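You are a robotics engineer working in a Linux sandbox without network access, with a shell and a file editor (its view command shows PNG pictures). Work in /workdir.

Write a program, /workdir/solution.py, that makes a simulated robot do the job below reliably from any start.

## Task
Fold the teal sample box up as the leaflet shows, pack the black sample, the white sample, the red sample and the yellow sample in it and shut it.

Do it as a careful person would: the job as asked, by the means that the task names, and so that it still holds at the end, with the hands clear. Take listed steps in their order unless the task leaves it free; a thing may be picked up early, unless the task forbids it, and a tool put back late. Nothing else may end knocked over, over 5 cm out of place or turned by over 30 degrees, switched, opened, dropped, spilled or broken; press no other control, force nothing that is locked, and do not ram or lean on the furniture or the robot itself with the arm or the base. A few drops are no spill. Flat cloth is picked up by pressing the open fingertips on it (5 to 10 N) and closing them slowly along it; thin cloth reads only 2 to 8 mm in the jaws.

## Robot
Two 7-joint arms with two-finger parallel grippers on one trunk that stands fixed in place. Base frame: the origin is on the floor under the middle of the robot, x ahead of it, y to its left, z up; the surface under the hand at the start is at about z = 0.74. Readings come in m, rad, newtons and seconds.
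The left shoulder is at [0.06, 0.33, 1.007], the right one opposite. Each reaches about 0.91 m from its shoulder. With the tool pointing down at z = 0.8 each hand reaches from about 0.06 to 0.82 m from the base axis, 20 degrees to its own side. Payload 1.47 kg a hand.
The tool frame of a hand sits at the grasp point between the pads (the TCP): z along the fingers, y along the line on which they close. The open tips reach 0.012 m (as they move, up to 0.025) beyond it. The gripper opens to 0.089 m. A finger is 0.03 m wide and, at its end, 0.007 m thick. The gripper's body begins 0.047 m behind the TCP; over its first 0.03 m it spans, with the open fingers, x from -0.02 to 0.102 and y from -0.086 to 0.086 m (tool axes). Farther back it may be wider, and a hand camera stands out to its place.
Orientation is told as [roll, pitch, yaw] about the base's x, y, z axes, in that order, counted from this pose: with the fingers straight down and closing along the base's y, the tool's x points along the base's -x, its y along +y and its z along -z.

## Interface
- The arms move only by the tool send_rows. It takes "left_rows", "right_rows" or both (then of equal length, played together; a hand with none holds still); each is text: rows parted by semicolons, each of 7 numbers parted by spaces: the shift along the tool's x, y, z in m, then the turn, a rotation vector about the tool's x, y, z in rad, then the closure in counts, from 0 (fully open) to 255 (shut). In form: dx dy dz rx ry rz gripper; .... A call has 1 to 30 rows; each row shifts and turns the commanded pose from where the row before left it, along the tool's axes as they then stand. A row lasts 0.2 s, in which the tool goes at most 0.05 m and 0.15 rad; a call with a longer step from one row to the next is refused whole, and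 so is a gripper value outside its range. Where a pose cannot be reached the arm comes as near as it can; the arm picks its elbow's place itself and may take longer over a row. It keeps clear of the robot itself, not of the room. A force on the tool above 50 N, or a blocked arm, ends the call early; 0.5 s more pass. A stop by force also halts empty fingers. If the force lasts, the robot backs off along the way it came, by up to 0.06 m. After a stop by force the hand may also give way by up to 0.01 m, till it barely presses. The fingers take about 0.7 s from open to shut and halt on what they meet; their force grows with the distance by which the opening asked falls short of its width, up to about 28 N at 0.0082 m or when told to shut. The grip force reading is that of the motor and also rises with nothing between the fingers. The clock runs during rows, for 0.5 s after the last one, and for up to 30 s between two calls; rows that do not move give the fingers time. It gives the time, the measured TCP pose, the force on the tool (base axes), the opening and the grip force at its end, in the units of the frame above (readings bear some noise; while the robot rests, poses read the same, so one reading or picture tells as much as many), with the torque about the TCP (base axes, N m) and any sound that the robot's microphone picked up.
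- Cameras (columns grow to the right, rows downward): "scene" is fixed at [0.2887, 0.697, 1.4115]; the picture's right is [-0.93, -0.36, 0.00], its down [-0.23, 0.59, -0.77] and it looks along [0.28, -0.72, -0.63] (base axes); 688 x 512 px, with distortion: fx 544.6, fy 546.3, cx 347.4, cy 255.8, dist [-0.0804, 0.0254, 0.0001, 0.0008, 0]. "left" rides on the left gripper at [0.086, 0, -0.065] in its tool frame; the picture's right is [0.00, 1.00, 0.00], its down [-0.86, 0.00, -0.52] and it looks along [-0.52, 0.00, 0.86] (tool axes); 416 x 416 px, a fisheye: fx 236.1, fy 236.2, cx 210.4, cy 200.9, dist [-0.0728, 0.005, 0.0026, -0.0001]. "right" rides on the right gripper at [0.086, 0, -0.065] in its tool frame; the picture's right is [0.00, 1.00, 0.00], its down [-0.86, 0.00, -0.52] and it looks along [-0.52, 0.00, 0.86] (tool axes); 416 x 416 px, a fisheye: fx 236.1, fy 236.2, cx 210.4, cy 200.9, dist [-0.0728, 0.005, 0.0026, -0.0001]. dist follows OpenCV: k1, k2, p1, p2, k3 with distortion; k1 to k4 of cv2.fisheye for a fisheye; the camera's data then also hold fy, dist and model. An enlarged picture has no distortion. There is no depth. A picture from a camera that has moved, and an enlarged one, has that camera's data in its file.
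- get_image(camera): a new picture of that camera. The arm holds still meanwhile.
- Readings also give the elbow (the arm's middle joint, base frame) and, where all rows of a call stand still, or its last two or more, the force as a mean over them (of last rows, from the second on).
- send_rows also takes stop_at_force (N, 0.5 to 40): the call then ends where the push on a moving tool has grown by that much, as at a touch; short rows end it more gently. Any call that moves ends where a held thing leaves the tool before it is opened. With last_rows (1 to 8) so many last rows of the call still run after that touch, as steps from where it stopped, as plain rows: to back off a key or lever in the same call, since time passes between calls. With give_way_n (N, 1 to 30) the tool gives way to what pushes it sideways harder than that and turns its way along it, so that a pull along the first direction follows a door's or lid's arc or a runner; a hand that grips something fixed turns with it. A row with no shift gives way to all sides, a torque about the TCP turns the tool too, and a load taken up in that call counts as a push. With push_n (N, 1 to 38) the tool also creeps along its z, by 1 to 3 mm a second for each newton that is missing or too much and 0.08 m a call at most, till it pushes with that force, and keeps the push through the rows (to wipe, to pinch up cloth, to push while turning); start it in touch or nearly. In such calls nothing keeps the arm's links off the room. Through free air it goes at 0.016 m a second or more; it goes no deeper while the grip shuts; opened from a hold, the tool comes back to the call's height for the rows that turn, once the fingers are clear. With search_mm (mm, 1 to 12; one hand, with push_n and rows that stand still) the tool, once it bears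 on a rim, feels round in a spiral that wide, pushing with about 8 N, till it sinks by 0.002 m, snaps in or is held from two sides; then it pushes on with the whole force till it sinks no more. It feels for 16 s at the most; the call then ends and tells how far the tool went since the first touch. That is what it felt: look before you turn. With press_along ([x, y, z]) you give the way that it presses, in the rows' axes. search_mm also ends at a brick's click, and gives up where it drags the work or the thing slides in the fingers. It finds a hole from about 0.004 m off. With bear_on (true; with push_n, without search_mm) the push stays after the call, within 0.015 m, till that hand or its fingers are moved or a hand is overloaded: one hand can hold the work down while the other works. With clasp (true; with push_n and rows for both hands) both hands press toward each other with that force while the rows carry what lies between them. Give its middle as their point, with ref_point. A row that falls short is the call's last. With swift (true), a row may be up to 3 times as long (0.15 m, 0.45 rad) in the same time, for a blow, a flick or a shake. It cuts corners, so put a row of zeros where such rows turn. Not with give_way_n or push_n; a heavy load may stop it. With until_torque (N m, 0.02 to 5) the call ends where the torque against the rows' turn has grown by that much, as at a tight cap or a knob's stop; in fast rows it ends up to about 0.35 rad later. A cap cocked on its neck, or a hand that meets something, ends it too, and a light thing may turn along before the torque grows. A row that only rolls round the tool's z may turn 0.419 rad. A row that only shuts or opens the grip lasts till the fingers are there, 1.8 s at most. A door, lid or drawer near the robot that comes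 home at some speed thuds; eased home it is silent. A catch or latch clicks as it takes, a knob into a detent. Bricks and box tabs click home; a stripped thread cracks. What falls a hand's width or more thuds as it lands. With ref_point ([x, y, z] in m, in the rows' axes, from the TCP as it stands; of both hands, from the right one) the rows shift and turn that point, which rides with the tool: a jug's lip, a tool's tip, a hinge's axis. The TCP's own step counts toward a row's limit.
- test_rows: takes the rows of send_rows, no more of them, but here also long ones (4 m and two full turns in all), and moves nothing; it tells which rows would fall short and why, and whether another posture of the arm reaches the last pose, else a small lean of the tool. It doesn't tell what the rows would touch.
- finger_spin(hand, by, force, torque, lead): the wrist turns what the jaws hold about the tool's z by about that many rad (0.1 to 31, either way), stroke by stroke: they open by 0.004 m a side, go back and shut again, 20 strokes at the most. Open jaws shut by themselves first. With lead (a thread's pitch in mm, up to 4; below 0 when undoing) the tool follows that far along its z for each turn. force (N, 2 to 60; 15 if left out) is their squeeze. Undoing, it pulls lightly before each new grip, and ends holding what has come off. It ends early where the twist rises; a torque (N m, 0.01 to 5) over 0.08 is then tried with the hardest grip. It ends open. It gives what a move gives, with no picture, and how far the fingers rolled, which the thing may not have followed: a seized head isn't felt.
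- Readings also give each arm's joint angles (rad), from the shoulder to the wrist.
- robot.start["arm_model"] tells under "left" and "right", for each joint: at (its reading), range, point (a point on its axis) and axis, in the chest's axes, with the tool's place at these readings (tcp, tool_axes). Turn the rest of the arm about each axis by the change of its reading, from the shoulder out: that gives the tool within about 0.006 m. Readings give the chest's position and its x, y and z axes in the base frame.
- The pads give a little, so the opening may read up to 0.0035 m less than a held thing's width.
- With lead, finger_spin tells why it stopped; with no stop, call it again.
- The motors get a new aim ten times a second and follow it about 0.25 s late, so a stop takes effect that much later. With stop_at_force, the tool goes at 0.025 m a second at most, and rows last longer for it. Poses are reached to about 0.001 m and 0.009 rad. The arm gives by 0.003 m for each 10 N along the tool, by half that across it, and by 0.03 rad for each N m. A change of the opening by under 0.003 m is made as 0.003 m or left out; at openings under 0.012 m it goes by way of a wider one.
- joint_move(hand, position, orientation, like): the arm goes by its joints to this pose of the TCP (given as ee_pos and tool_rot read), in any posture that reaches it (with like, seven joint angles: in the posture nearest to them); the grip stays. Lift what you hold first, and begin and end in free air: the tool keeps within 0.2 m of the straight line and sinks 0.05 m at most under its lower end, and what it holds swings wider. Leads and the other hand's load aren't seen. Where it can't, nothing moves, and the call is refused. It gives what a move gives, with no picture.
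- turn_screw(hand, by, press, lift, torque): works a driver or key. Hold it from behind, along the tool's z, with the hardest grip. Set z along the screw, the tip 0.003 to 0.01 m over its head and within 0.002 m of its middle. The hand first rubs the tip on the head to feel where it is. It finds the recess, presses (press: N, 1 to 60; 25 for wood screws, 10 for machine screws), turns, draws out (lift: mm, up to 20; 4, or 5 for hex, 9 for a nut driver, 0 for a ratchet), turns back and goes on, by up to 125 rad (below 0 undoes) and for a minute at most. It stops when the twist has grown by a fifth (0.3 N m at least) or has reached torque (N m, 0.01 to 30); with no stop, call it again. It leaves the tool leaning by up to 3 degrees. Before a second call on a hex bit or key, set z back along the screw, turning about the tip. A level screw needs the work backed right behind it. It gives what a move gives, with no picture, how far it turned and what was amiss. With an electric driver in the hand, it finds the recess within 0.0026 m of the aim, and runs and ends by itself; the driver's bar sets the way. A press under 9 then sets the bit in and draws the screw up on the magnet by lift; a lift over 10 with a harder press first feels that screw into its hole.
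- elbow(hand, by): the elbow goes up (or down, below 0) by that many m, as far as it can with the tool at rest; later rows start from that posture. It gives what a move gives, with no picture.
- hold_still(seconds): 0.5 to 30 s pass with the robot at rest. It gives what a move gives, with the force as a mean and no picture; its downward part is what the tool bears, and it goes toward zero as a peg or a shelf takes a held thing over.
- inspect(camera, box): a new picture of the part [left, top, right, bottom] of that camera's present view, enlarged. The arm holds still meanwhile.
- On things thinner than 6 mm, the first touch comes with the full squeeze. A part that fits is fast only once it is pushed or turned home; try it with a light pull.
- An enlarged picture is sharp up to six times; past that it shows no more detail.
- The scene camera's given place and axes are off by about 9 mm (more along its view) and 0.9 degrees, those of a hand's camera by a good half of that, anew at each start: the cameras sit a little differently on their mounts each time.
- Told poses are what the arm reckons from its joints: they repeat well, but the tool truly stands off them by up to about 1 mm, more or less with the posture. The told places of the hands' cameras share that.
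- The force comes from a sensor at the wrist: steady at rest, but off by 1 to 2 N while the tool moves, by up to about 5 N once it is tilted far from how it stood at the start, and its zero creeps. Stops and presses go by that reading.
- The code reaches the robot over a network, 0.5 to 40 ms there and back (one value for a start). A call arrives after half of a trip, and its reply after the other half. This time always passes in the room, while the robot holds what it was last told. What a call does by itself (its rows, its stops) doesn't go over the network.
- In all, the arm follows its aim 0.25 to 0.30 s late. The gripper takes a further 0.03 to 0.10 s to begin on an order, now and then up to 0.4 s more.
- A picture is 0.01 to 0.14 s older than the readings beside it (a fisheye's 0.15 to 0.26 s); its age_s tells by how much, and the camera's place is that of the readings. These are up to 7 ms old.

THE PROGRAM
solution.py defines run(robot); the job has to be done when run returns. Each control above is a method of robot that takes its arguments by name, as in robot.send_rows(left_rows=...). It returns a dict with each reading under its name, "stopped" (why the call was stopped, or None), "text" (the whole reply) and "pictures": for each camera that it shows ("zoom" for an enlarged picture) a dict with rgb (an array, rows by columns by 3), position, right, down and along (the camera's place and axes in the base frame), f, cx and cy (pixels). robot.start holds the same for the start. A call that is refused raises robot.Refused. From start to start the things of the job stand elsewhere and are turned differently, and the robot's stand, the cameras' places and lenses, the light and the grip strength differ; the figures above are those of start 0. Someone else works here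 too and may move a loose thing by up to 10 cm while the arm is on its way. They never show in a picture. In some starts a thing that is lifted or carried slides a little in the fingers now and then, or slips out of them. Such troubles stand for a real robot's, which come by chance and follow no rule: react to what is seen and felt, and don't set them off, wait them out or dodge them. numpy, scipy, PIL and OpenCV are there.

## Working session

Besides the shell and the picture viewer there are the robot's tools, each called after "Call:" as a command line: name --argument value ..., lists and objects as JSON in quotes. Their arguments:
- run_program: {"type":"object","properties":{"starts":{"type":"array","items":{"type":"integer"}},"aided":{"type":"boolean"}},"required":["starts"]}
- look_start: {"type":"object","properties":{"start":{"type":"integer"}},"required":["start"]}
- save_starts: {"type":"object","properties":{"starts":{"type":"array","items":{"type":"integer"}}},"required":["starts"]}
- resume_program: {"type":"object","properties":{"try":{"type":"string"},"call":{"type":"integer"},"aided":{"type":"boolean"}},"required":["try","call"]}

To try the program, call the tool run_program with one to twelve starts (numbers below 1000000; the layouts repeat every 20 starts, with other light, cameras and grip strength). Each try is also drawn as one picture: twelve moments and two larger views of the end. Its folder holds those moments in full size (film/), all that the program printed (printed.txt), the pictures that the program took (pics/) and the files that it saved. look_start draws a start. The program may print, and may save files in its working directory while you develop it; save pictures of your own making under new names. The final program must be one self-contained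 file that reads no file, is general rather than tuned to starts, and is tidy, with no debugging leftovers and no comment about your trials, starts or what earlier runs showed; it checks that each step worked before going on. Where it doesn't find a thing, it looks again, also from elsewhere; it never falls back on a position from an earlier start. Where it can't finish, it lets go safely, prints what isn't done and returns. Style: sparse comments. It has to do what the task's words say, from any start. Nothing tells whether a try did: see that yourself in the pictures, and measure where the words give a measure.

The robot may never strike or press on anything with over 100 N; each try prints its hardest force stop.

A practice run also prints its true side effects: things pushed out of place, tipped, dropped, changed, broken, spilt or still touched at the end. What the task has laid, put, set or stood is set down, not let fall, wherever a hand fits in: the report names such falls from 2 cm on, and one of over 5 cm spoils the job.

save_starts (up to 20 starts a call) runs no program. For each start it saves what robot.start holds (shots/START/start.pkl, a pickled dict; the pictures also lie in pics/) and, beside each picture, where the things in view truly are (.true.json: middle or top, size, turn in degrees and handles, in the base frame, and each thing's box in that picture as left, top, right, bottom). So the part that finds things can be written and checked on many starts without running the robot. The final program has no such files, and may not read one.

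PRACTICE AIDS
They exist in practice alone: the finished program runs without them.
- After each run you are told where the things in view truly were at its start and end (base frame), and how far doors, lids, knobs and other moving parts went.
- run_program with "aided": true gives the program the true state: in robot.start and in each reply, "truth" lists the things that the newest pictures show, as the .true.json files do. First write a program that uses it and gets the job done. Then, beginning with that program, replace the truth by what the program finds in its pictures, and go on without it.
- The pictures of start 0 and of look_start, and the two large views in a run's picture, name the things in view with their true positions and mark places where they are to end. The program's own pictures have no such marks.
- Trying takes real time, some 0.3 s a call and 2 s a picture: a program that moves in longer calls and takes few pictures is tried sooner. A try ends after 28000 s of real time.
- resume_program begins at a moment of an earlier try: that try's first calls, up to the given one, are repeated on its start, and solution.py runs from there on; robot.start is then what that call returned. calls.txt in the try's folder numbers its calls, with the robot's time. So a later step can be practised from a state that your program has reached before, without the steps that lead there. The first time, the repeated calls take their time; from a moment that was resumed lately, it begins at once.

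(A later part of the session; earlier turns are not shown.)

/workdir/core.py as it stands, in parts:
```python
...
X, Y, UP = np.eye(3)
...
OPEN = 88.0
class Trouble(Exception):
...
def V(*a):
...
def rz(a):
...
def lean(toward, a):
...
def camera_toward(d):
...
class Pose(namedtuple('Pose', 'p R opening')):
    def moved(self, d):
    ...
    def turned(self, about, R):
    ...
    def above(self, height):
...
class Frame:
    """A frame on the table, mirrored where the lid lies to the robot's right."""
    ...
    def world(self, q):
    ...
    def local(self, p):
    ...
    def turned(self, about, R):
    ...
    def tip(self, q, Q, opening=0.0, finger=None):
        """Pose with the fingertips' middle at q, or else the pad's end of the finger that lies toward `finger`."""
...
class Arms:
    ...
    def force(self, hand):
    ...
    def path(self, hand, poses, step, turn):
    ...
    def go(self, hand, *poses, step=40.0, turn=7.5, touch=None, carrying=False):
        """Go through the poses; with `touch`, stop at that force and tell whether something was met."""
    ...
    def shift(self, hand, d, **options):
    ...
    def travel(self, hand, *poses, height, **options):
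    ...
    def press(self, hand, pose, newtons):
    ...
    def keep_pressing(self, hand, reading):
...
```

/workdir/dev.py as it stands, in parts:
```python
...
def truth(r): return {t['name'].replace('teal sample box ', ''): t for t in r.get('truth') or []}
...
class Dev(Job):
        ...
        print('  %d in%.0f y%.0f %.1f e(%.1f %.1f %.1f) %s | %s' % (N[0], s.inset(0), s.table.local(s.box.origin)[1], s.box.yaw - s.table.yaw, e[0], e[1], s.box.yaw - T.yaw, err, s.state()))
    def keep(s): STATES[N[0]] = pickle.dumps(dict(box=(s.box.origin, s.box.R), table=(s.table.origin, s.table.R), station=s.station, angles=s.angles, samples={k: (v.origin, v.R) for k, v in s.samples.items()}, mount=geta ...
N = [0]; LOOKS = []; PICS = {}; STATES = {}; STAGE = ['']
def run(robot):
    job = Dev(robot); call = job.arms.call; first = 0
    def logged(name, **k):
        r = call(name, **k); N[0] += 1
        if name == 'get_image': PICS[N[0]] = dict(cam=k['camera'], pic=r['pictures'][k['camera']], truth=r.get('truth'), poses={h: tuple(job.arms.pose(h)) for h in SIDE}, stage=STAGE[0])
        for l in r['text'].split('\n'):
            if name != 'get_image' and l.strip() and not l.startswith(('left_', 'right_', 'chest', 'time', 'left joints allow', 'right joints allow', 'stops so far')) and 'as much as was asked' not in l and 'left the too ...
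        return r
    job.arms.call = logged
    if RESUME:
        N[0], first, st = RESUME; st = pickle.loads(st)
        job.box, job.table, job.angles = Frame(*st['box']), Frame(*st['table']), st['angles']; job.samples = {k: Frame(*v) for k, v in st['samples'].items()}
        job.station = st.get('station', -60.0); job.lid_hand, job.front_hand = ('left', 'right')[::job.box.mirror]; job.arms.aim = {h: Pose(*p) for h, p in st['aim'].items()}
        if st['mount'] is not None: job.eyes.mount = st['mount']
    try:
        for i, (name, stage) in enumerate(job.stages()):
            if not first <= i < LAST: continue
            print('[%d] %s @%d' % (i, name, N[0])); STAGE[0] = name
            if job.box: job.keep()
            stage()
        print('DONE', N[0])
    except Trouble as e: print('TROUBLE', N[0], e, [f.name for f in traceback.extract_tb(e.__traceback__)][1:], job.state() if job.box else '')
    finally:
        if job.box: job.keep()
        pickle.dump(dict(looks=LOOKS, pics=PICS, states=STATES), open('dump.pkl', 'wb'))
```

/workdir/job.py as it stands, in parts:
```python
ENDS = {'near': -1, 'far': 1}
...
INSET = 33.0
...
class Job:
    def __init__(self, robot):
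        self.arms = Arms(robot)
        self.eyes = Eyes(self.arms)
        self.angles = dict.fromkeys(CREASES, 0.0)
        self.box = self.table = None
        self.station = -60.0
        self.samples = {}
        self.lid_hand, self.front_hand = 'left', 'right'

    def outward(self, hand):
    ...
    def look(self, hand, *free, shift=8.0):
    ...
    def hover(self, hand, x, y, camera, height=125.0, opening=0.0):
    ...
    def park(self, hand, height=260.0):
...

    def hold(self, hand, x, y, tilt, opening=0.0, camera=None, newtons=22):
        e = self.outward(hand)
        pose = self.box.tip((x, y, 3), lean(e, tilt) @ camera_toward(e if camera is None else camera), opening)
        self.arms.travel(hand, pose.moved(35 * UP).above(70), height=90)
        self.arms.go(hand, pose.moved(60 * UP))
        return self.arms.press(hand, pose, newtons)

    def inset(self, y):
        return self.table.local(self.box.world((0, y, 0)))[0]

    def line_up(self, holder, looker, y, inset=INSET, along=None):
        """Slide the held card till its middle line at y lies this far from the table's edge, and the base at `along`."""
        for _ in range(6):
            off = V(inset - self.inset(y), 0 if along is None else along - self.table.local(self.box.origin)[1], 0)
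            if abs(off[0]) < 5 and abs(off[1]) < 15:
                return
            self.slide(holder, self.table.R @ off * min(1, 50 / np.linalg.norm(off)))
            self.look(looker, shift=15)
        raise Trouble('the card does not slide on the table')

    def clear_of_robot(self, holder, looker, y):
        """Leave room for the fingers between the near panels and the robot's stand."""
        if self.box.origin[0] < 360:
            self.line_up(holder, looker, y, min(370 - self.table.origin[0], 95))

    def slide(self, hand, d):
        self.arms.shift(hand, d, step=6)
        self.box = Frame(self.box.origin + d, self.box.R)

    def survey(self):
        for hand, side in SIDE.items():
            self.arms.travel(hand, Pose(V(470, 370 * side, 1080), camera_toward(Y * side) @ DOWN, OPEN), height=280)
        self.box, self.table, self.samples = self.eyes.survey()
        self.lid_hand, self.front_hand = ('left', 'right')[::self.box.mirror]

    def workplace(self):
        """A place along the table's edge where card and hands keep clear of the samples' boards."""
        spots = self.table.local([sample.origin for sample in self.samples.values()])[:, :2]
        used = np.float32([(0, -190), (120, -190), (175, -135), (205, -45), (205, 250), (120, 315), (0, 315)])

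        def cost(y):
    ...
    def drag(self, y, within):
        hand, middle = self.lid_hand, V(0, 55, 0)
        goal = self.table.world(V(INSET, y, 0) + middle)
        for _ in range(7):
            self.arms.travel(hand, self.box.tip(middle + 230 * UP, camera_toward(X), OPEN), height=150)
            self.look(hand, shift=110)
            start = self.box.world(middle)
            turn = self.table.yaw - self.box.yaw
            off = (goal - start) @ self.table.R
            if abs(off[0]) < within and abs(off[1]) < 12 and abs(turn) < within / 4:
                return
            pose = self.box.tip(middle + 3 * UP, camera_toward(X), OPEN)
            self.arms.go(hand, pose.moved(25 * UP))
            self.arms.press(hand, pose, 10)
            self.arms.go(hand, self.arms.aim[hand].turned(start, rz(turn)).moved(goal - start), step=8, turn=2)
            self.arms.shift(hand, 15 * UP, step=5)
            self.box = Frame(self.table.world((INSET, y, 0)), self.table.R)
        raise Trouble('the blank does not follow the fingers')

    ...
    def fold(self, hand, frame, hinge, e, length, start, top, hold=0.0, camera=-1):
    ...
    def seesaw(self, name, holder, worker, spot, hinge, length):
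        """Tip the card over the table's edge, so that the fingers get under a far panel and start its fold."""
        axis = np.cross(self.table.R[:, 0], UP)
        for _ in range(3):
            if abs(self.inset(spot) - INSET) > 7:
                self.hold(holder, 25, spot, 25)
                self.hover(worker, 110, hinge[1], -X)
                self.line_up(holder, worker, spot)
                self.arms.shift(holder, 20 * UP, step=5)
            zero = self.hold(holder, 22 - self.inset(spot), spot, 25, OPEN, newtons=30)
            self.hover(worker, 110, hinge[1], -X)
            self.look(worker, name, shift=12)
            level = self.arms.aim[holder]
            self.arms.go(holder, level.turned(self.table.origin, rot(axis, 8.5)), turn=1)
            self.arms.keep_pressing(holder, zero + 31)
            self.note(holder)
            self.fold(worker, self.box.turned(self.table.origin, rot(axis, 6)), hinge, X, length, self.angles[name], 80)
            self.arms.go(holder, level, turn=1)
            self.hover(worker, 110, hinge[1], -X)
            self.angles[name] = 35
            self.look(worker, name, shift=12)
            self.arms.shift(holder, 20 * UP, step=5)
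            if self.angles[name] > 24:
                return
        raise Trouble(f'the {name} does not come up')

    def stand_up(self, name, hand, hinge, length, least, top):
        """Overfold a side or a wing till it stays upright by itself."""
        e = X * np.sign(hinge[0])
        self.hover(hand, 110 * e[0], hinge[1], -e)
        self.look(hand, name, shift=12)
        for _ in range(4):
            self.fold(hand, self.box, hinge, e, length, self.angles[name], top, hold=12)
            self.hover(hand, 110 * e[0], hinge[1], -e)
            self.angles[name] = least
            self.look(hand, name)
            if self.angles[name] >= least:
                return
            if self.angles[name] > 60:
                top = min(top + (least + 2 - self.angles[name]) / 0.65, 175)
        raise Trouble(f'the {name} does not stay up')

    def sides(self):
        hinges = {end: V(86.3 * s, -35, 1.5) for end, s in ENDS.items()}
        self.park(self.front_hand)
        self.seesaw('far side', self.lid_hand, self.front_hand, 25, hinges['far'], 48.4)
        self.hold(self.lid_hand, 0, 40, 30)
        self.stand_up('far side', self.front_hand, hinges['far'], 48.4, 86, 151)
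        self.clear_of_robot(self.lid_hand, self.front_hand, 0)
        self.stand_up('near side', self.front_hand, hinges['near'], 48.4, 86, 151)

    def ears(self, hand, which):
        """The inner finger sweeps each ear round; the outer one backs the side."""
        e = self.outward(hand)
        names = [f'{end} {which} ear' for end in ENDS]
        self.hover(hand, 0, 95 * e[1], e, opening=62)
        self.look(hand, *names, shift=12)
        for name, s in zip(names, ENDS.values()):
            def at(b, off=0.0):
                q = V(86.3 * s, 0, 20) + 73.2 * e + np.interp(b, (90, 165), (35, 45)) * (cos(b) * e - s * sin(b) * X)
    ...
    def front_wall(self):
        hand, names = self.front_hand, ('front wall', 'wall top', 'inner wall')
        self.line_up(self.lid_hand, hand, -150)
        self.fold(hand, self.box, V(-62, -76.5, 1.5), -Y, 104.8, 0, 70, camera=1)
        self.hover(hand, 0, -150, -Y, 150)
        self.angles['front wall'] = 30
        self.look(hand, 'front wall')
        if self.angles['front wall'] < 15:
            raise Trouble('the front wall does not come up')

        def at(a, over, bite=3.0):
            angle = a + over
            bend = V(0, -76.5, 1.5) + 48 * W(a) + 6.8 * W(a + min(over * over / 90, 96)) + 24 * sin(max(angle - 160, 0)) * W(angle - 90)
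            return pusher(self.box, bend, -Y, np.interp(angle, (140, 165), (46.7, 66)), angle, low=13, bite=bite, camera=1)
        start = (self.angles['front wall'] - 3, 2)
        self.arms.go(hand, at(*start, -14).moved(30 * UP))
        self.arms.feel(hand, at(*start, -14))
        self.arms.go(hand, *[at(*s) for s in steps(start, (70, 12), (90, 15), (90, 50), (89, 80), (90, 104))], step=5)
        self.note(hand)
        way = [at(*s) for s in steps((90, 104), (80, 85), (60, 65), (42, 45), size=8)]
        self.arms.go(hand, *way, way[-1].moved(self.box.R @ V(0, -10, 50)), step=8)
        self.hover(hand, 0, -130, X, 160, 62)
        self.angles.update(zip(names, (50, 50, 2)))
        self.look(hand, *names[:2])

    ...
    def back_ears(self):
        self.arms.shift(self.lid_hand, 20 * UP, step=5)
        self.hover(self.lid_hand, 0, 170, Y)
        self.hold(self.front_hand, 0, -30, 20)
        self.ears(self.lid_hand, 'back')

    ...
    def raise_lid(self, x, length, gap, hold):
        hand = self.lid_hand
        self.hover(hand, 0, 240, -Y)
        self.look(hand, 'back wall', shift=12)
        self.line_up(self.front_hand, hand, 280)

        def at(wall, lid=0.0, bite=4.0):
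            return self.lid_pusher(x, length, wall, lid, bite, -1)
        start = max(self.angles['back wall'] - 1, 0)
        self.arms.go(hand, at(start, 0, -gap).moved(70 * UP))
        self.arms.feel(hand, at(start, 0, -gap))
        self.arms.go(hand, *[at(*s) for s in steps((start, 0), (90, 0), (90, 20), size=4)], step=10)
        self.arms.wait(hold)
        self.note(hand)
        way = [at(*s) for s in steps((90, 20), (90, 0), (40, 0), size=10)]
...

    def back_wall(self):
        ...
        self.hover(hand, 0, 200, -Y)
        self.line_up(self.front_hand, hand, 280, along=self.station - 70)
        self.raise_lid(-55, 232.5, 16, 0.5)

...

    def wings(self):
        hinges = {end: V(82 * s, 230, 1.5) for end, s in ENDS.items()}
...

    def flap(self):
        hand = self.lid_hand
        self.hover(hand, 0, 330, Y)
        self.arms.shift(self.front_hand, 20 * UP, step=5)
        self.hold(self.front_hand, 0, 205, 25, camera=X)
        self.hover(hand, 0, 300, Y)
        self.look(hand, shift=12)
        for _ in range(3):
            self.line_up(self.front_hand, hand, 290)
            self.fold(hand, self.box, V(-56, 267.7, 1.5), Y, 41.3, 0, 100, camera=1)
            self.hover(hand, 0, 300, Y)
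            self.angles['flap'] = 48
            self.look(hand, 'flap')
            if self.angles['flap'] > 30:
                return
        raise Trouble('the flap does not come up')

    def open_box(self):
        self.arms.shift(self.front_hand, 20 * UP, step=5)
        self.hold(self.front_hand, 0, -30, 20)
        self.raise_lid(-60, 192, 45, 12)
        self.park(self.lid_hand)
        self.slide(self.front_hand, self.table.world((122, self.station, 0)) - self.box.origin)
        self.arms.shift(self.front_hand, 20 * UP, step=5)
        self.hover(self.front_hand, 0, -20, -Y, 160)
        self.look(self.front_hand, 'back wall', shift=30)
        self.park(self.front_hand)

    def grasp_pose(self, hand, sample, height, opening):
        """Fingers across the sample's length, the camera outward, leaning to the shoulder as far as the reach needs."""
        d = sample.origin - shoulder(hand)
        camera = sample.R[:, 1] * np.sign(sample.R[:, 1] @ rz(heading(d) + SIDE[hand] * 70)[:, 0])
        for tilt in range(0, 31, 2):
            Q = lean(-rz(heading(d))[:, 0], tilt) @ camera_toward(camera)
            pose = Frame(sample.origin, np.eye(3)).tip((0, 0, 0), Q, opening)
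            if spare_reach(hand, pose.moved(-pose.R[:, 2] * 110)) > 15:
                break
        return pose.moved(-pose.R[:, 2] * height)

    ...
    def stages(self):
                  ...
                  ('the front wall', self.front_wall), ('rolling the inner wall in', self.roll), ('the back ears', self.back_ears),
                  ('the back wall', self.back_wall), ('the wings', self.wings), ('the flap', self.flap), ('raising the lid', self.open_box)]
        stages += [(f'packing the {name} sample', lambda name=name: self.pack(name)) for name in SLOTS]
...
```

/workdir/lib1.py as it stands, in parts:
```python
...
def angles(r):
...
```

Call:
resume_program --try "runs/041_start16" --call 225 --aided true

```text
start 16: the program ran to its end; ended at 748 s after 144 calls; force stops 0; side effects: sample box lid is still touched; sample box right dust is still touched; picture: runs/042_start16/film.png
truly, at the start (base frame, m): teal sample box middle [0.457, 0.032, 0.741], turned 14.0 degrees; black sample middle [0.399, 0.427, 0.761], turned -94.0 degrees; teal sample box inside top [0.456, 0.033, 0.743], turned 14.0 degrees; white sample middle [0.495, 0.421, 0.761], turned -94.0 degrees; red sample middle [0.667, -0.288, 0.761], turned 105.0 degrees; yellow sample middle [0.574, -0.314, 0.761], turned 105.0 degrees; teal sample box lid middle [0.409, 0.222, 0.741], turned to 0.0 degrees (shut 90.0, open 0.0); teal sample box back wall middle [0.432, 0.129, 0.741], turned to -0.0 degrees (shut 90.0, open 0.0); teal sample box right lid wing middle [0.506, 0.249, 0.741], turned to 0.0 degrees (shut 90.0, open 0.0); teal sample box left lid wing middle [0.311, 0.201, 0.741], turned to 0.0 degrees (shut 90.0, open 0.0); teal sample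 box lid flap middle [0.387, 0.31, 0.741], turned to 0.0 degrees (shut 90.0, open 0.0); teal sample box right back ear middle [0.54, 0.155, 0.741], turned to 0.0 degrees (shut 90.0, open 0.0); teal sample box left back ear middle [0.325, 0.102, 0.741], turned to 0.0 degrees (shut 90.0, open 0.0); teal sample box right side middle [0.564, 0.058, 0.741], turned to 0.0 degrees (shut 90.0, open 0.0); teal sample box left side middle [0.349, 0.005, 0.741], turned to 0.0 degrees (shut 90.0, open 0.0); parts board middle [0.447, 0.424, 0.746], turned -94.0 degrees
truly, at the end (base frame, m): teal sample box middle [0.313, -0.121, 0.766], turned -1.0 degrees; black sample middle [0.399, 0.427, 0.761], turned -94.0 degrees; white sample middle [0.495, 0.421, 0.761], turned -94.0 degrees; red sample middle [0.667, -0.288, 0.761], turned 105.0 degrees; yellow sample middle [0.574, -0.314, 0.761], turned 105.0 degrees; teal sample box left lid wing middle [0.247, 0.078, 0.73], turned to 99.6 degrees (shut 90.0, open 0.0); teal sample box lid middle [0.323, 0.074, 0.756], turned to 1.2 degrees (shut 90.0, open 0.0); teal sample box back wall middle [0.322, -0.022, 0.756], turned to 8.0 degrees (shut 90.0, open 0.0); teal sample box lid flap middle [0.325, 0.165, 0.757], turned to 0.7 degrees (shut 90.0, open 0.0); teal sample box left back ear middle [0.257, -0.042, 0.745], turned to 85.4 degrees (shut 90.0, open 0.0); teal sample box right lid wing middle [0.384, 0.075, 0.816], turned to 86.0 degrees (shut 90.0, open 0.0); teal sample box left side middle [0.227, -0.116, 0.74], turned to 89.2 degrees (shut 90.0, open 0.0); teal sample box inner wall middle [0.294, -0.186, 0.795], turned to 90.4 degrees (shut 90.0, open 0.0); teal sample box wall top middle [0.281, -0.186, 0.815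], turned to 88.8 degrees (shut 90.0, open 0.0); parts board middle [0.447, 0.424, 0.746], turned -94.0 degrees
truly, parts that move: teal sample box lid turns from 90 (shut) to 0 (open) degrees: 0 at the start, 0 to 18.5 on the way, 1.2 at the end; teal sample box back wall turns from 90 (shut) to 0 (open) degrees: -0 at the start, -0 to 90.5 on the way, 8 at the end; teal sample box right lid wing turns from 90 (shut) to 0 (open) degrees: 0 at the start, 0 to 159.8 on the way, 86 at the end; teal sample box left lid wing turns from 90 (shut) to 0 (open) degrees: 0 at the start, 0 to 166.2 on the way, 99.6 at the end; teal sample box lid flap turns from 90 (shut) to 0 (open) degrees: 0 at the start, 0 to 2.3 on the way, 0.7 at the end; teal sample box right back ear turns from 90 (shut) to 0 (open) degrees: 0 at the start, -31.9 to 155.2 on the way, 85.1 at the end; teal sample box left back ear turns from 90 (shut) to 0 (open) degrees: 0 at the start, -13.1 to 155.9 on the way, 85.4 at the end; teal sample box right side turns from 90 (shut) to 0 (open) degrees: 0 at the start, 0 to 90 on the way, 90 at the end
[6] the back wall @225
  229 in31 y-105 -0.7 e(0.0 0.0 0.0)  | NS=89 NFE=90 NBE=86 FS=90 FFE=90 FBE=85 FW=89 IW=90
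  231 in30 y-129 -1.1 e(0.0 0.0 0.0)  | 
  233 in30 y-129 -1.1 e(0.0 0.0 0.0) BW:0(+0) | 
  *238 BW=90 L=18 F=2 F[0 1 0] w0.0
  243 in30 y-130 -0.7 e(-0.1 -0.0 -0.0) BW:40(+0) | WT=89 BW=40
  258 in31 y-130 -0.7 e(0.0 0.0 0.0) BW:2(+0) | BW=2
[7] the wings @258
  272 in29 y-131 -1.1 e(0.0 0.0 0.0) FW:0(+0) | L=1 tilt4
  *274  tilt8 F[-6 -5 31] w88.0
  *277 FW=70 tilt10 F[ 4  1 -2] w0.0
  281 in31 y-130 0.0 e(0.0 0.0 0.0) FW:33(+0) | FW=33 tilt4
  294 in32 y-130 0.0 e(0.0 0.0 0.0) FW:33(+0) | BW=4 tilt5
  *300 FW=160 tilt5 F[0 0 3] w0.0
  303 in35 y-129 1.1 e(0.0 0.0 0.0) FW:96(+0) | FW=96 tilt5
  305 in60 y-126 0.7 e(0.0 0.0 0.0)  |  tilt4
  307 in74 y-125 0.7 e(0.0 0.0 0.0)  |  tilt4
  310 in75 y-125 0.7 e(0.0 0.0 0.0) NW:0(+0) |  tilt4
  *317 NW=150 tilt6 F[-1 -1  4] w0.0
  320 in78 y-125 -1.8 e(0.0 0.0 0.0) NW:89(+0) | NW=89 tilt6
  *326 NW=166 tilt6 F[0 0 2] w0.0
  329 in78 y-125 -1.8 e(0.0 0.0 0.0) NW:100(+0) | NW=100 tilt6
[8] the flap @329
  343 in77 y-125 -1.8 e(0.0 0.0 0.0)  |  tilt6
  345 in69 y-125 -1.4 e(0.0 0.0 0.0)  |  tilt6
  347 in56 y-123 1.0 e(0.0 0.0 0.0)  |  tilt6
  349 in24 y-121 -0.3 e(0.0 0.0 0.0)  | BW=8 tilt34
  351 in20 y-122 -2.1 e(0.0 0.0 0.0)  | FW=91 tilt33
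  *354 F=1 tilt33 F[-1  0  0] w0.0
  357 in20 y-122 -2.1 e(0.0 0.0 0.0) F:1(+0) | FW=88 tilt33
  *360  tilt33 F[0 0 0] w0.0
  363 in20 y-122 -2.1 e(0.0 0.0 0.0) F:1(+0) |  tilt33
  *366 FW=86 tilt33 F[0 0 0] w0.0
  369 in20 y-122 -2.1 e(0.0 0.0 0.0) F:1(+0) |  tilt33
TROUBLE 369 the flap does not come up ['flap']  tilt33
```

```bash
cd /workdir && python3 - <<'E'
s=open('job.py').read()
def cut(a,b,new):
    global s
    i=s.index(a); j=s.index(b,i); s=s[:i]+new+s[j:]
def rep(a,b):
    global s
    assert a in s,a
    s=s.replace(a,b)
cut("    def hold(","    def survey",'''    def hold(self, hand, x, y, tilt, opening=0.0, camera=None, newtons=22):
        """Press the card on the table at this spot, unless the hand is there already."""
        e = self.outward(hand)
        pose = self.box.tip((x, y, 3), lean(e, tilt) @ camera_toward(e if camera is None else camera), opening)
        now = self.arms.aim[hand]
        if self.holder == hand and np.linalg.norm((now.p - pose.p)[:2]) < 17 and np.abs(now.R - pose.R).max() < 0.1:
            return self.arms.keep_pressing(hand, self.unloaded + newtons)
        self.release()
        self.arms.travel(hand, pose.moved(35 * UP).above(70), height=90)
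        self.arms.go(hand, pose.moved(60 * UP))
        self.holder = hand
        self.unloaded = self.arms.press(hand, pose, newtons)

    def hold_base(self, x=0.0):
        if self.angles['inner wall'] > 80:
            self.hold(self.front_hand, x, -30, 20)
        else:
            self.hold(self.lid_hand, x, 40, 30)

    def release(self):
        hand, self.holder = self.holder, None
        if hand:
            self.arms.shift(hand, 20 * UP, step=5)

    def inset(self, y):
        return self.table.local(self.box.world((0, y, 0)))[0]

    def line_up(self, looker, y, inset=INSET, along=None, within=5):
        """Slide the card till its middle line at y lies this far from the table's edge, and the base at `along`."""
        for _ in range(10):
            off = V(inset - self.inset(y), 0 if along is None else along - self.table.local(self.box.origin)[1], 0)
            if abs(off[0]) < within and abs(off[1]) < 15:
                return
            self.hold_base(12 if off[0] < -12 else 0)
            d = self.table.R @ off * min(1, 45 / np.linalg.norm(off))
            self.arms.shift(self.holder, d, step=6)
            self.box = Frame(self.box.origin + 0.7 * d, self.box.R)
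            self.look(looker, shift=35)
        raise Trouble('the card does not slide on the table')

    def clear_of_robot(self, looker, y):
        """Leave room for the fingers between the near panels and the robot's stand."""
        if self.box.world((0, y, 0))[0] < 360:
            self.line_up(looker, y, min(372 - self.table.origin[0], 95), within=8)

''')
rep("        self.box = self.table = None\n","        self.box = self.table = self.holder = None\n        self.unloaded = 0.0\n")
cut("            if abs(self.inset(spot) - INSET) > 7:","            self.hover(worker, 110, hinge[1], -X)\n            self.look(worker, name, shift=12)\n            level",'''            self.hover(worker, 110, hinge[1], -X)
            self.line_up(worker, spot, within=8)
            self.hold(holder, 22 - self.inset(spot), spot, 10, OPEN, newtons=30)
''')
rep("            self.hover(worker, 110, hinge[1], -X)\n            self.look(worker, name, shift=12)\n            level","            self.look(worker, name, shift=12)\n            level")
rep("zero + 31","self.unloaded + 31")
rep("            self.arms.shift(holder, 20 * UP, step=5)\n            if self.angles[name] > 24","            self.release()\n            if self.angles[name] > 24")
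rep("top = min(top + (least + 2 - self.angles[name]) / 0.65, 175)","top = min(top + (least - self.angles[name]) / 0.65, 175)")
cut("        self.park(self.front_hand)\n        self.seesaw('far side'","    def ears",'''        self.arms.travel(self.lid_hand, self.box.tip((0, 90, 125), camera_toward(Y), OPEN), height=125)
        self.seesaw('far side', self.lid_hand, self.front_hand, 25, hinges['far'], 48.4)
        for end in ('far', 'near'):
            if end == 'near':
                self.clear_of_robot(self.front_hand, 0)
            self.hold_base()
            self.stand_up(end + ' side', self.front_hand, hinges[end], 48.4, 86, 151)

''')
rep("        self.line_up(self.lid_hand, hand, -150)\n","        self.line_up(hand, -150)\n        self.hold_base()\n")
rep("        self.arms.shift(self.lid_hand, 20 * UP, step=5)\n        self.hover(self.lid_hand, 0, 170, Y)\n        self.hold(self.front_hand, 0, -30, 20)\n","        self.release()\n        self.hover(self.lid_hand, 0, 170, Y)\n        self.hold_base()\n")
rep("        self.line_up(self.front_hand, hand, 280)\n","        self.line_up(hand, 280)\n        self.hold_base()\n")
rep("self.line_up(self.front_hand, hand, 280, along=self.station - 70)","self.line_up(hand, 280, along=self.station - 70)")
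cut("    def wings(self):","    def grasp_pose",'''    def flap(self):
        hand = self.lid_hand
        self.hover(hand, 0, 310, Y)
        for _ in range(3):
            self.line_up(hand, 290, within=7)
            self.hold(self.front_hand, 0, 205, 25, camera=X)
            self.angles['back wall'] = 0
            self.look(hand, shift=12)
            self.fold(hand, self.box, V(-56, 267.7, 1.5), Y, 41.3, 0, 100, camera=1)
            self.hover(hand, 0, 310, Y)
            self.angles['flap'] = 48
            self.look(hand, 'flap')
            if self.angles['flap'] > 30:
                return
        raise Trouble('the flap does not come up')

    def wings(self):
        hinges = {end: V(82 * s, 230, 1.5) for end, s in ENDS.items()}
        self.hold(self.front_hand, 0, 160, 25, camera=X)
        self.seesaw('far wing', self.front_hand, self.lid_hand, 152, hinges['far'], 41)
        for end in ('far', 'near'):
            if end == 'near':
                self.clear_of_robot(self.lid_hand, 230)
            self.hold(self.front_hand, 0, 160, 25, camera=X)
            self.stand_up(end + ' wing', self.lid_hand, hinges[end], 41, 90.5, 159)

    def open_box(self):
        self.hold_base()
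        self.raise_lid(-60, 192, 45, 12)
        self.line_up(self.lid_hand, 0, 122, self.station, within=12)
        self.release()
        self.park(self.lid_hand)
        self.hover(self.front_hand, 0, -20, -Y, 160)
        self.look(self.front_hand, 'back wall', shift=15)
        self.park(self.front_hand)

''')
rep("('the wings', self.wings), ('the flap', self.flap)","('the flap', self.flap), ('the wings', self.wings)")
open('job.py','w').write(s)
s=open('dev.py').read()
s=s.replace("station=s.station,","station=s.station, holder=s.holder, unloaded=s.unloaded,").replace("job.station = st.get('station', -60.0);","job.station = st.get('station', -60.0); job.holder = st.get('holder', 'right'); job.unloaded = st.get('unloaded', -3.0);")
open('dev.py','w').write(s)
E
python3 mk.py truth 99 runs/042_start16 258 7
```

```text
(no output)
```

Call:
resume_program --try "runs/042_start16" --call 258 --aided true

```text
start 16: the program ran to its end; ended at 819 s after 156 calls; force stops 1, the hardest at 57 N; side effects: sample box is still touched; picture: runs/043_start16/film.png
truly, at the start (base frame, m): teal sample box middle [0.457, 0.032, 0.741], turned 14.0 degrees; black sample middle [0.399, 0.427, 0.761], turned -94.0 degrees; teal sample box inside top [0.456, 0.033, 0.743], turned 14.0 degrees; white sample middle [0.495, 0.421, 0.761], turned -94.0 degrees; red sample middle [0.667, -0.288, 0.761], turned 105.0 degrees; yellow sample middle [0.574, -0.314, 0.761], turned 105.0 degrees; teal sample box lid middle [0.409, 0.222, 0.741], turned to 0.0 degrees (shut 90.0, open 0.0); teal sample box back wall middle [0.432, 0.129, 0.741], turned to -0.0 degrees (shut 90.0, open 0.0); teal sample box right lid wing middle [0.506, 0.249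, 0.741], turned to 0.0 degrees (shut 90.0, open 0.0); teal sample box left lid wing middle [0.311, 0.201, 0.741], turned to 0.0 degrees (shut 90.0, open 0.0); teal sample box lid flap middle [0.387, 0.31, 0.741], turned to 0.0 degrees (shut 90.0, open 0.0); teal sample box right back ear middle [0.54, 0.155, 0.741], turned to 0.0 degrees (shut 90.0, open 0.0); teal sample box left back ear middle [0.325, 0.102, 0.741], turned to 0.0 degrees (shut 90.0, open 0.0); teal sample box right side middle [0.564, 0.058, 0.741], turned to 0.0 degrees (shut 90.0, open 0.0); teal sample box left side middle [0.349, 0.005, 0.741], turned to 0.0 degrees (shut 90.0, open 0.0); parts board middle [0.447, 0.424, 0.746], turned -94.0 degrees
truly, at the end (base frame, m): teal sample box middle [0.32, -0.121, 0.741], turned -2.0 degrees; black sample middle [0.399, 0.427, 0.761], turned -94.0 degrees; teal sample box inside top [0.32, -0.119, 0.743], turned -2.0 degrees; white sample middle [0.495, 0.421, 0.761], turned -94.0 degrees; red sample middle [0.667, -0.288, 0.761], turned 105.0 degrees; yellow sample middle [0.574, -0.314, 0.761], turned 105.0 degrees; teal sample box inner wall middle [0.318, -0.191, 0.766], turned to 90.4 degrees (shut 90.0, open 0.0); teal sample box front wall middle [0.317, -0.198, 0.766], turned to 89.4 degrees (shut 90.0, open 0.0); teal sample box wall top middle [0.318, -0.195, 0.79], turned to 88.8 degrees (shut 90.0, open 0.0); teal sample box right front ear middle [0.375, -0.197, 0.766], turned to 89.6 degrees (shut 90.0, open 0.0); teal sample box right side middle [0.407, -0.124, 0.766], turned to 90.0 degrees (shut 90.0, open 0.0); teal sample box lid flap middle [0.327, 0.074, 0.907], turned to 49.1 degrees (shut 90.0, open 0.0); teal sample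 box left side middle [0.233, -0.118, 0.766], turned to 89.2 degrees (shut 90.0, open 0.0); teal sample box right back ear middle [0.383, -0.048, 0.765], turned to 86.5 degrees (shut 90.0, open 0.0); teal sample box back wall middle [0.324, -0.027, 0.758], turned to 44.5 degrees (shut 90.0, open 0.0); teal sample box left back ear middle [0.263, -0.044, 0.766], turned to 85.7 degrees (shut 90.0, open 0.0)
truly, parts that move: teal sample box lid turns from 90 (shut) to 0 (open) degrees: 0 at the start, 0 to 19.7 on the way, 7.6 at the end; teal sample box back wall turns from 90 (shut) to 0 (open) degrees: -0 at the start, -0 to 90.5 on the way, 44.5 at the end; teal sample box right lid wing turns from 90 (shut) to 0 (open) degrees: 0 at the start, 0 to 160.4 on the way, 95.1 at the end; teal sample box left lid wing turns from 90 (shut) to 0 (open) degrees: 0 at the start, 0 to 157.6 on the way, 94.1 at the end; teal sample box lid flap turns from 90 (shut) to 0 (open) degrees: 0 at the start, 0 to 99.7 on the way, 49.1 at the end; teal sample box right back ear turns from 90 (shut) to 0 (open) degrees: 0 at the start, 0 to 90 on the way, 86.5 at the end; teal sample box left back ear turns from 90 (shut) to 0 (open) degrees: 0 at the start, 0 to 85.7 on the way, 85.7 at the end; teal sample box right side turns from 90 (shut) to 0 (open) degrees: 0 at the start, 0 to 90 on the way, 90 at the end
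[7] the flap @258
  270 in29 y-131 -1.1 e(0.0 0.0 0.0)  | NS=89 NBE=86 FS=90 FBE=85 IW=90 BW=3 tilt4
  *273 F=100 tilt4 F[-1  3 -1] w0.0
  276 in29 y-131 -1.1 e(0.0 0.0 0.0) F:49(+0) | F=49 tilt4
[8] the wings @276
  301 in29 y-131 -1.1 e(0.0 0.0 0.0) FW:0(+0) |  tilt4
  *304  tilt7 F[-11  -6  31] w88.0
  *307 FW=70 tilt9 F[ 4  2 -1] w0.0
  311 in32 y-131 0.0 e(0.0 0.0 0.0) FW:34(+0) | FW=34 tilt3
  323 in32 y-130 0.3 e(0.0 0.0 0.0) FW:34(+0) |  tilt5
  *329 FW=159 tilt5 F[-1  0  2] w0.0
  332 in34 y-130 1.1 e(0.0 0.0 0.0) FW:95(+0) | FW=95 tilt5
  343 in74 y-128 2.9 e(0.0 0.0 0.0)  | FFE=90 FW=89 WT=89
  347 in89 y-128 3.3 e(0.0 0.0 0.0)  | 
  360 in89 y-127 3.3 e(0.0 0.0 0.0) NW:0(+0) | BW=7 tilt8
  *367 NW=157 tilt8 F[-2  1  2] w0.0
  370 in91 y-126 2.8 e(0.0 0.0 0.0) NW:94(+0) | NW=94 tilt8
[9] raising the lid @370
  382 in91 y-127 2.9 e(0.0 0.0 0.0) BW:7(+0) | L=2
  384 in58 y-125 0.7 e(0.0 0.0 0.0)  | 
  395 in40 y-124 -1.1 e(0.0 0.0 0.0)  | 
  398 in31 y-123 -1.8 e(0.0 0.0 0.0)  | L=4
  403 in26 y-122 -2.2 e(0.0 0.0 0.0)  | 
  *410 FBE=90 BW=90 L=20 F[-1  1  1] w0.0
  413 in24 y-122 -1.8 e(0.0 0.0 0.0) BW:45(+0) | FBE=86 BW=45
  NOTE[414] stopped in row 4 (right hand): the force on the tool passed its limit at 57 N (the readings are from after the stop); the commanded pose is now the measured one
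TROUBLE 414 stopped in row 4 (right hand): the force on the tool passed its limit at 57 N (the readings are from after the stop); the commanded pose is now the measured one ['open_box', 'line_up', 'shift', 'go']
```

```bash
cd /workdir && cat > x2.py <<'E'
def open_box(s):
    a=s.arms; h='right'
    def p(t): b=truth(a.now).get('teal sample box',{}); print(t, np.round(s.box.local(a.pose(h).p),1), np.round(s.box.local(a.aim[h].p),1), np.round(a.force(h),1), a.now['right_torque'], a.now['right_tool_rot'], a.now['right_joint angles'], b.get('centre'), b.get('tilt'))
    p('now')
    for i in range(6): a.shift(h,V(4,2.5,0)); p('slide')
    raise Trouble('end')
Dev.open_box=open_box
E
EXP=x2.py python3 mk.py truth 99 runs/043_start16 413 9
```

```text
(no output)
```

Call:
resume_program --try "runs/043_start16" --call 413 --aided true

```text
start 16: the program ran to its end; ended at 821 s after 3 calls; force stops 1, the hardest at 54 N; side effects: sample box is still touched; picture: runs/044_start16/film.png
truly, at the start (base frame, m): teal sample box middle [0.457, 0.032, 0.741], turned 14.0 degrees; black sample middle [0.399, 0.427, 0.761], turned -94.0 degrees; teal sample box inside top [0.456, 0.033, 0.743], turned 14.0 degrees; white sample middle [0.495, 0.421, 0.761], turned -94.0 degrees; red sample middle [0.667, -0.288, 0.761], turned 105.0 degrees; yellow sample middle [0.574, -0.314, 0.761], turned 105.0 degrees; teal sample box lid middle [0.409, 0.222, 0.741], turned to 0.0 degrees (shut 90.0, open 0.0); teal sample box back wall middle [0.432, 0.129, 0.741], turned to -0.0 degrees (shut 90.0, open 0.0); teal sample box right lid wing middle [0.506, 0.249, 0.741], turned to 0.0 degrees (shut 90.0, open 0.0); teal sample box left lid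 wing middle [0.311, 0.201, 0.741], turned to 0.0 degrees (shut 90.0, open 0.0); teal sample box lid flap middle [0.387, 0.31, 0.741], turned to 0.0 degrees (shut 90.0, open 0.0); teal sample box right back ear middle [0.54, 0.155, 0.741], turned to 0.0 degrees (shut 90.0, open 0.0); teal sample box left back ear middle [0.325, 0.102, 0.741], turned to 0.0 degrees (shut 90.0, open 0.0); teal sample box right side middle [0.564, 0.058, 0.741], turned to 0.0 degrees (shut 90.0, open 0.0); teal sample box left side middle [0.349, 0.005, 0.741], turned to 0.0 degrees (shut 90.0, open 0.0); parts board middle [0.447, 0.424, 0.746], turned -94.0 degrees
truly, at the end (base frame, m): teal sample box middle [0.32, -0.121, 0.741], turned -2.0 degrees; black sample middle [0.399, 0.427, 0.761], turned -94.0 degrees; teal sample box inside top [0.32, -0.12, 0.743], turned -2.0 degrees; white sample middle [0.495, 0.421, 0.761], turned -94.0 degrees; red sample middle [0.667, -0.288, 0.761], turned 105.0 degrees; yellow sample middle [0.574, -0.314, 0.761], turned 105.0 degrees; teal sample box inner wall middle [0.317, -0.191, 0.766], turned to 90.4 degrees (shut 90.0, open 0.0); teal sample box front wall middle [0.317, -0.198, 0.766], turned to 89.4 degrees (shut 90.0, open 0.0); teal sample box wall top middle [0.317, -0.195, 0.79], turned to 88.8 degrees (shut 90.0, open 0.0); teal sample box right front ear middle [0.374, -0.197, 0.766], turned to 89.6 degrees (shut 90.0, open 0.0); teal sample box right side middle [0.406, -0.125, 0.766], turned to 90.0 degrees (shut 90.0, open 0.0); teal sample box lid flap middle [0.327, 0.073, 0.907], turned to 49.1 degrees (shut 90.0, open 0.0); teal sample box left side middle [0.233, -0.118, 0.766], turned to 89.2 degrees (shut 90.0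, open 0.0); teal sample box right back ear middle [0.382, -0.049, 0.765], turned to 86.5 degrees (shut 90.0, open 0.0); teal sample box back wall middle [0.323, -0.028, 0.758], turned to 44.6 degrees (shut 90.0, open 0.0); teal sample box left back ear middle [0.262, -0.044, 0.766], turned to 85.7 degrees (shut 90.0, open 0.0)
truly, parts that move: teal sample box lid turns from 90 (shut) to 0 (open) degrees: 0 at the start, 0 to 19.7 on the way, 19.5 at the end; teal sample box back wall turns from 90 (shut) to 0 (open) degrees: -0 at the start, -0 to 90.5 on the way, 44.6 at the end; teal sample box right lid wing turns from 90 (shut) to 0 (open) degrees: 0 at the start, 0 to 160.4 on the way, 95.1 at the end; teal sample box left lid wing turns from 90 (shut) to 0 (open) degrees: 0 at the start, 0 to 157.6 on the way, 94.1 at the end; teal sample box lid flap turns from 90 (shut) to 0 (open) degrees: 0 at the start, 0 to 99.7 on the way, 49.1 at the end; teal sample box right back ear turns from 90 (shut) to 0 (open) degrees: 0 at the start, 0 to 87 on the way, 86.5 at the end; teal sample box left back ear turns from 90 (shut) to 0 (open) degrees: 0 at the start, 0 to 85.7 on the way, 85.7 at the end; teal sample box right side turns from 90 (shut) to 0 (open) degrees: 0 at the start, 0 to 90 on the way, 90 at the end
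[9] raising the lid @413
now [ 15.3 -37.   30.4] [  7.  -40.3  21.1] [ 6.2 -1.2 22.8] [-0.15, -0.01, 0.05] [-0.028, -0.353, 1.592] [0.995, -0.072, -0.469, 2.836, 1.005, 0.311, 1.121] [0.319, -0.122, 0.741] 0
slide [ 15.5 -36.8  30.3] [ 10.9 -37.7  21.1] [-1.4 -7.1 31.6] [-0.36, 0.15, 0.01] [-0.017, -0.346, 1.587] [0.991, -0.068, -0.471, 2.831, 0.972, 0.318, 1.155] [0.319, -0.122, 0.741] 0
slide [ 15.9 -36.5  30. ] [ 14.8 -35.   21.1] [-10.4 -13.7  41.8] [-0.58, 0.41, 0.0] [-0.005, -0.337, 1.581] [0.991, -0.063, -0.475, 2.824, 0.93, 0.33, 1.196] [0.319, -0.122, 0.741] 0
  NOTE[416] stopped in row 1 (right hand): the force on the tool passed its limit at 54 N (the readings are from after the stop); the commanded pose is now the measured one
TROUBLE 416 stopped in row 1 (right hand): the force on the tool passed its limit at 54 N (the readings are from after the stop); the commanded pose is now the measured one ['open_box', 'shift', 'go'] NS=89 NBE=86 FS=90 FFE=90 FBE=86 FW=89 WT=89 IW=90 BW=45 F=49
```

```bash
cd /workdir && python3 - <<'E'
s=open('core.py').read()
s+='''
    def rub(self, hand, pose, reading):
        """Move over the table to a pose in short steps, keeping the downward push."""
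        for part in self.path(hand, [pose], 8, 2):
            height = self.aim[hand].p[2] - np.clip((reading - self.force(hand)[2]) / 4, -3, 3)
            self.go(hand, part._replace(p=V(*part.p[:2], height)), step=5)
'''
open('core.py','w').write(s)
s=open('job.py').read()
s=s.replace("            self.arms.shift(self.holder, d, step=6)\n","            self.arms.keep_pressing(self.holder, self.unloaded + 14)\n            self.arms.rub(self.holder, self.arms.aim[self.holder].moved(d), self.unloaded + 14)\n")
s=s.replace('''            self.arms.press(hand, pose, 10)
            self.arms.go(hand, self.arms.aim[hand].turned(start, rz(turn)).moved(goal - start), step=8, turn=2)
''','''            zero = self.arms.press(hand, pose, 12)
            self.arms.rub(hand, self.arms.aim[hand].turned(start, rz(turn)).moved(goal - start), zero + 12)
''')
open('job.py','w').write(s)
E
python3 mk.py truth 99 runs/043_start16 370 9
```

```text
(no output)
```

Call:
resume_program --try "runs/043_start16" --call 370 --aided true

```text
start 16: the program ran to its end; ended at 1072 s after 198 calls; force stops 0; side effects: none; picture: runs/045_start16/film.png
truly, at the start (base frame, m): teal sample box middle [0.457, 0.032, 0.741], turned 14.0 degrees; black sample middle [0.399, 0.427, 0.761], turned -94.0 degrees; teal sample box inside top [0.456, 0.033, 0.743], turned 14.0 degrees; white sample middle [0.495, 0.421, 0.761], turned -94.0 degrees; red sample middle [0.667, -0.288, 0.761], turned 105.0 degrees; yellow sample middle [0.574, -0.314, 0.761], turned 105.0 degrees; teal sample box lid middle [0.409, 0.222, 0.741], turned to 0.0 degrees (shut 90.0, open 0.0); teal sample box back wall middle [0.432, 0.129, 0.741], turned to -0.0 degrees (shut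 90.0, open 0.0); teal sample box right lid wing middle [0.506, 0.249, 0.741], turned to 0.0 degrees (shut 90.0, open 0.0); teal sample box left lid wing middle [0.311, 0.201, 0.741], turned to 0.0 degrees (shut 90.0, open 0.0); teal sample box lid flap middle [0.387, 0.31, 0.741], turned to 0.0 degrees (shut 90.0, open 0.0); teal sample box right back ear middle [0.54, 0.155, 0.741], turned to 0.0 degrees (shut 90.0, open 0.0); teal sample box left back ear middle [0.325, 0.102, 0.741], turned to 0.0 degrees (shut 90.0, open 0.0); teal sample box right side middle [0.564, 0.058, 0.741], turned to 0.0 degrees (shut 90.0, open 0.0); teal sample box left side middle [0.349, 0.005, 0.741], turned to 0.0 degrees (shut 90.0, open 0.0); parts board middle [0.447, 0.424, 0.746], turned -94.0 degrees
truly, at the end (base frame, m): teal sample box middle [0.415, -0.06, 0.741], turned -2.0 degrees; black sample middle [0.452, -0.031, 0.752], turned 178.0 degrees; teal sample box inside top [0.415, -0.059, 0.743], turned -2.0 degrees; white sample middle [0.38, -0.029, 0.752], turned 178.0 degrees; parts board middle [0.447, 0.424, 0.746], turned -94.0 degrees; teal sample box wall top middle [0.413, -0.134, 0.79], turned to 88.7 degrees (shut 90.0, open 0.0); teal sample box front wall middle [0.413, -0.137, 0.766], turned to 89.4 degrees (shut 90.0, open 0.0); teal sample box lid flap middle [0.413, -0.126, 0.771], turned to 87.4 degrees (shut 90.0, open 0.0); teal sample box inner wall middle [0.413, -0.13, 0.766], turned to 90.4 degrees (shut 90.0, open 0.0); parts board middle [0.621, -0.301, 0.746], turned 105.0 degrees; teal sample box lid middle [0.415, -0.053, 0.79], turned to 92.1 degrees (shut 90.0, open 0.0); teal sample box left lid wing middle [0.334, -0.054, 0.772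], turned to 94.0 degrees (shut 90.0, open 0.0); teal sample box left side middle [0.328, -0.058, 0.766], turned to 89.2 degrees (shut 90.0, open 0.0); teal sample box right lid wing middle [0.496, -0.059, 0.772], turned to 95.0 degrees (shut 90.0, open 0.0)
truly, parts that move: teal sample box lid turns from 90 (shut) to 0 (open) degrees: 0 at the start, 0 to 92.1 on the way, 92.1 at the end; teal sample box back wall turns from 90 (shut) to 0 (open) degrees: -0 at the start, -0 to 90.5 on the way, 87.3 at the end; teal sample box right lid wing turns from 90 (shut) to 0 (open) degrees: 0 at the start, 0 to 160.4 on the way, 95 at the end; teal sample box left lid wing turns from 90 (shut) to 0 (open) degrees: 0 at the start, 0 to 157.6 on the way, 94 at the end; teal sample box lid flap turns from 90 (shut) to 0 (open) degrees: 0 at the start, 0 to 108.1 on the way, 87.4 at the end; teal sample box right back ear turns from 90 (shut) to 0 (open) degrees: 0 at the start, 0 to 90 on the way, 89.7 at the end; teal sample box left back ear turns from 90 (shut) to 0 (open) degrees: 0 at the start, 0 to 90 on the way, 89.7 at the end; teal sample box right side turns from 90 (shut) to 0 (open) degrees: 0 at the start, 0 to 90 on the way, 90 at the end
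[9] raising the lid @370
  381 in91 y-127 2.9 e(0.0 0.0 0.0) BW:7(+0) | NS=89 NBE=86 NW=94 FS=90 FBE=85 FW=89 WT=89 IW=90 BW=7 L=2 F=49
  390 in58 y-125 0.7 e(0.0 0.0 0.0)  | FW=95
  406 in40 y-124 -0.7 e(0.0 0.0 0.0)  | BW=8
  413 in31 y-124 -1.1 e(0.0 0.0 0.0)  | L=4
  *423 FBE=90 BW=90 L=20 F[-1  1  0] w0.0
  426 in31 y-124 -1.1 e(0.0 0.0 0.0) BW:45(+0) | FFE=90 FBE=86 BW=45
  435 in59 y-101 -2.2 e(0.0 0.0 0.0)  | BW=42
  454 in95 y-77 -1.8 e(0.0 0.0 0.0)  | BW=40
  463 in120 y-60 -1.8 e(0.0 0.0 0.0)  | 
  467 in120 y-60 -1.8 e(0.0 0.0 0.0) BW:40(+0) | 
[10] packing the black sample @468
  *475 L=7 F[0 0 0] w60.0
  479 in121 y-60 -1.8 e(0.0 0.0 0.0)  | 
  *482  F[0 0 0] w60.0
  486 in121 y-60 -1.8 e(0.0 0.0 0.0)  | 
[11] packing the white sample @487
  *494  F[-1  0  0] w60.0
  498 in121 y-60 -1.8 e(0.0 0.0 0.0)  | 
  *501  F[-1  0  0] w60.0
  505 in121 y-60 -1.8 e(0.0 0.0 0.0)  | 
[12] packing the red sample @506
  *513  F[0 0 1] w60.0
  517 in121 y-60 -1.8 e(0.0 0.0 0.0)  | 
  *520  F[1 0 0] w60.0
  524 in121 y-60 -1.8 e(0.0 0.0 0.0)  | 
[13] packing the yellow sample @525
  *532  F[ 0 -1  1] w60.0
  536 in121 y-60 -1.8 e(0.0 0.0 0.0)  | 
  *539  F[ 0 -1  1] w60.0
  543 in121 y-60 -1.8 e(0.0 0.0 0.0)  | 
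[14] shutting the lid @544
  546 in121 y-60 -1.8 e(0.0 0.0 0.0) BW:40(+0) | 
  *551 NBE=90 BW=90 L=50 F[-1  2  1] w0.0
  *555 FBE=90 L=54 F=67 F[ 0 -2  2] w0.0
  *556 BW=88 L=73 F=108 F[-1 -4  2] w0.0
  *557 L=80 F=104 F[ 0 -4  1] w0.0
  *562 BW=90 L=89 F=91 F[0 0 1] w0.0
  567 in121 y-60 -1.8 e(0.0 0.0 0.0) L:92(+0) | BW=87 L=92 F=87
DONE 568
```

View /workdir/runs/045_start16/film.png

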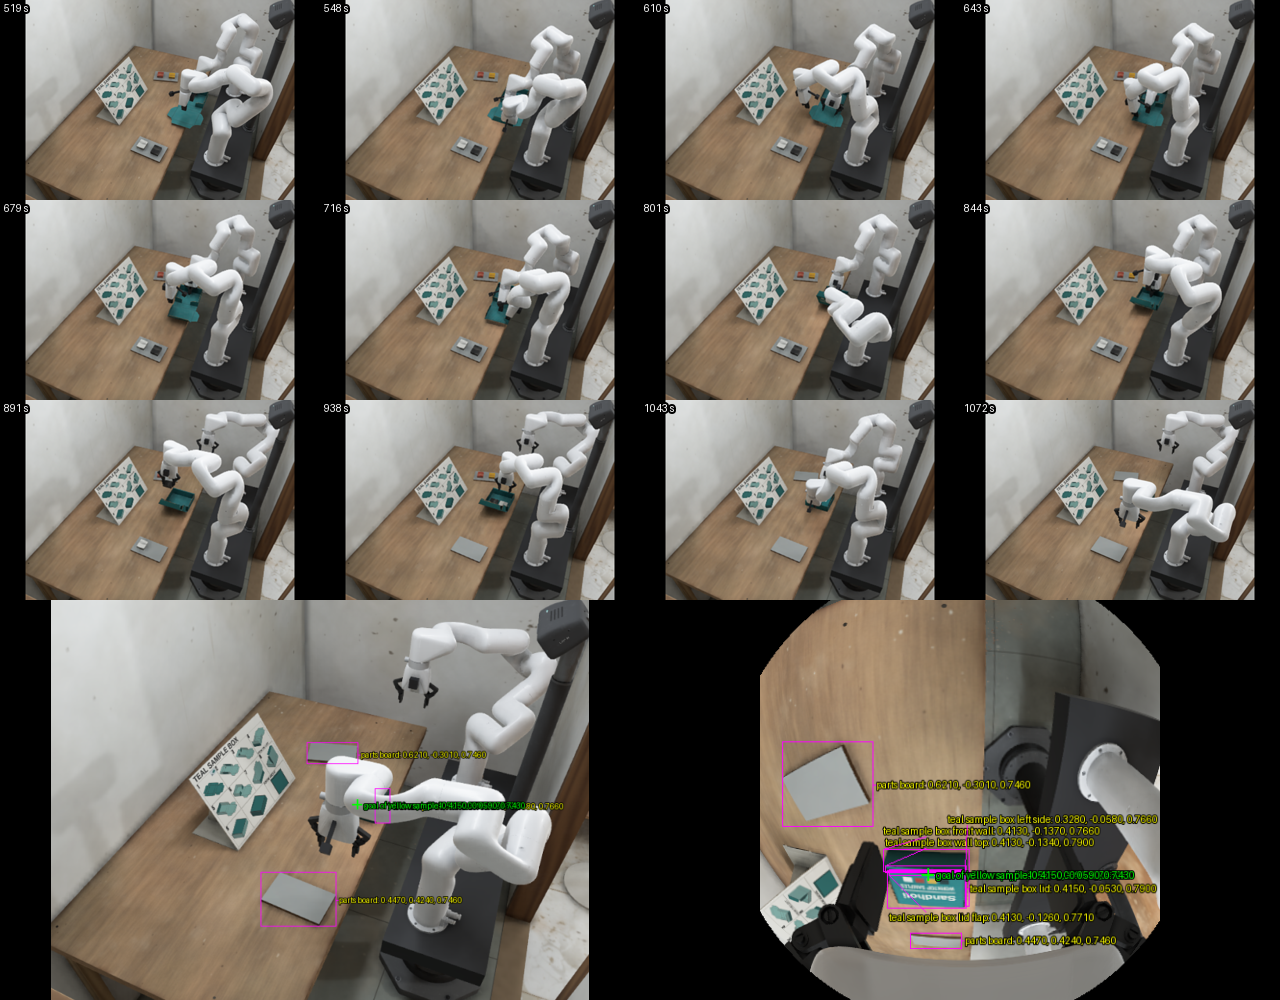

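```bash
cd /workdir && ls -la runs/04[1-5]_start16/dump.pkl
```

```text
-rw-r--r-- 1 agent agent  9469032 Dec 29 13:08 runs/041_start16/dump.pkl
-rw-r--r-- 1 agent agent 13145205 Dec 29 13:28 runs/042_start16/dump.pkl
-rw-r--r-- 1 agent agent  8411323 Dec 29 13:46 runs/043_start16/dump.pkl
-rw-r--r-- 1 agent agent     4030 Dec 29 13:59 runs/044_start16/dump.pkl
-rw-r--r-- 1 agent agent 14180507 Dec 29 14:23 runs/045_start16/dump.pkl
```

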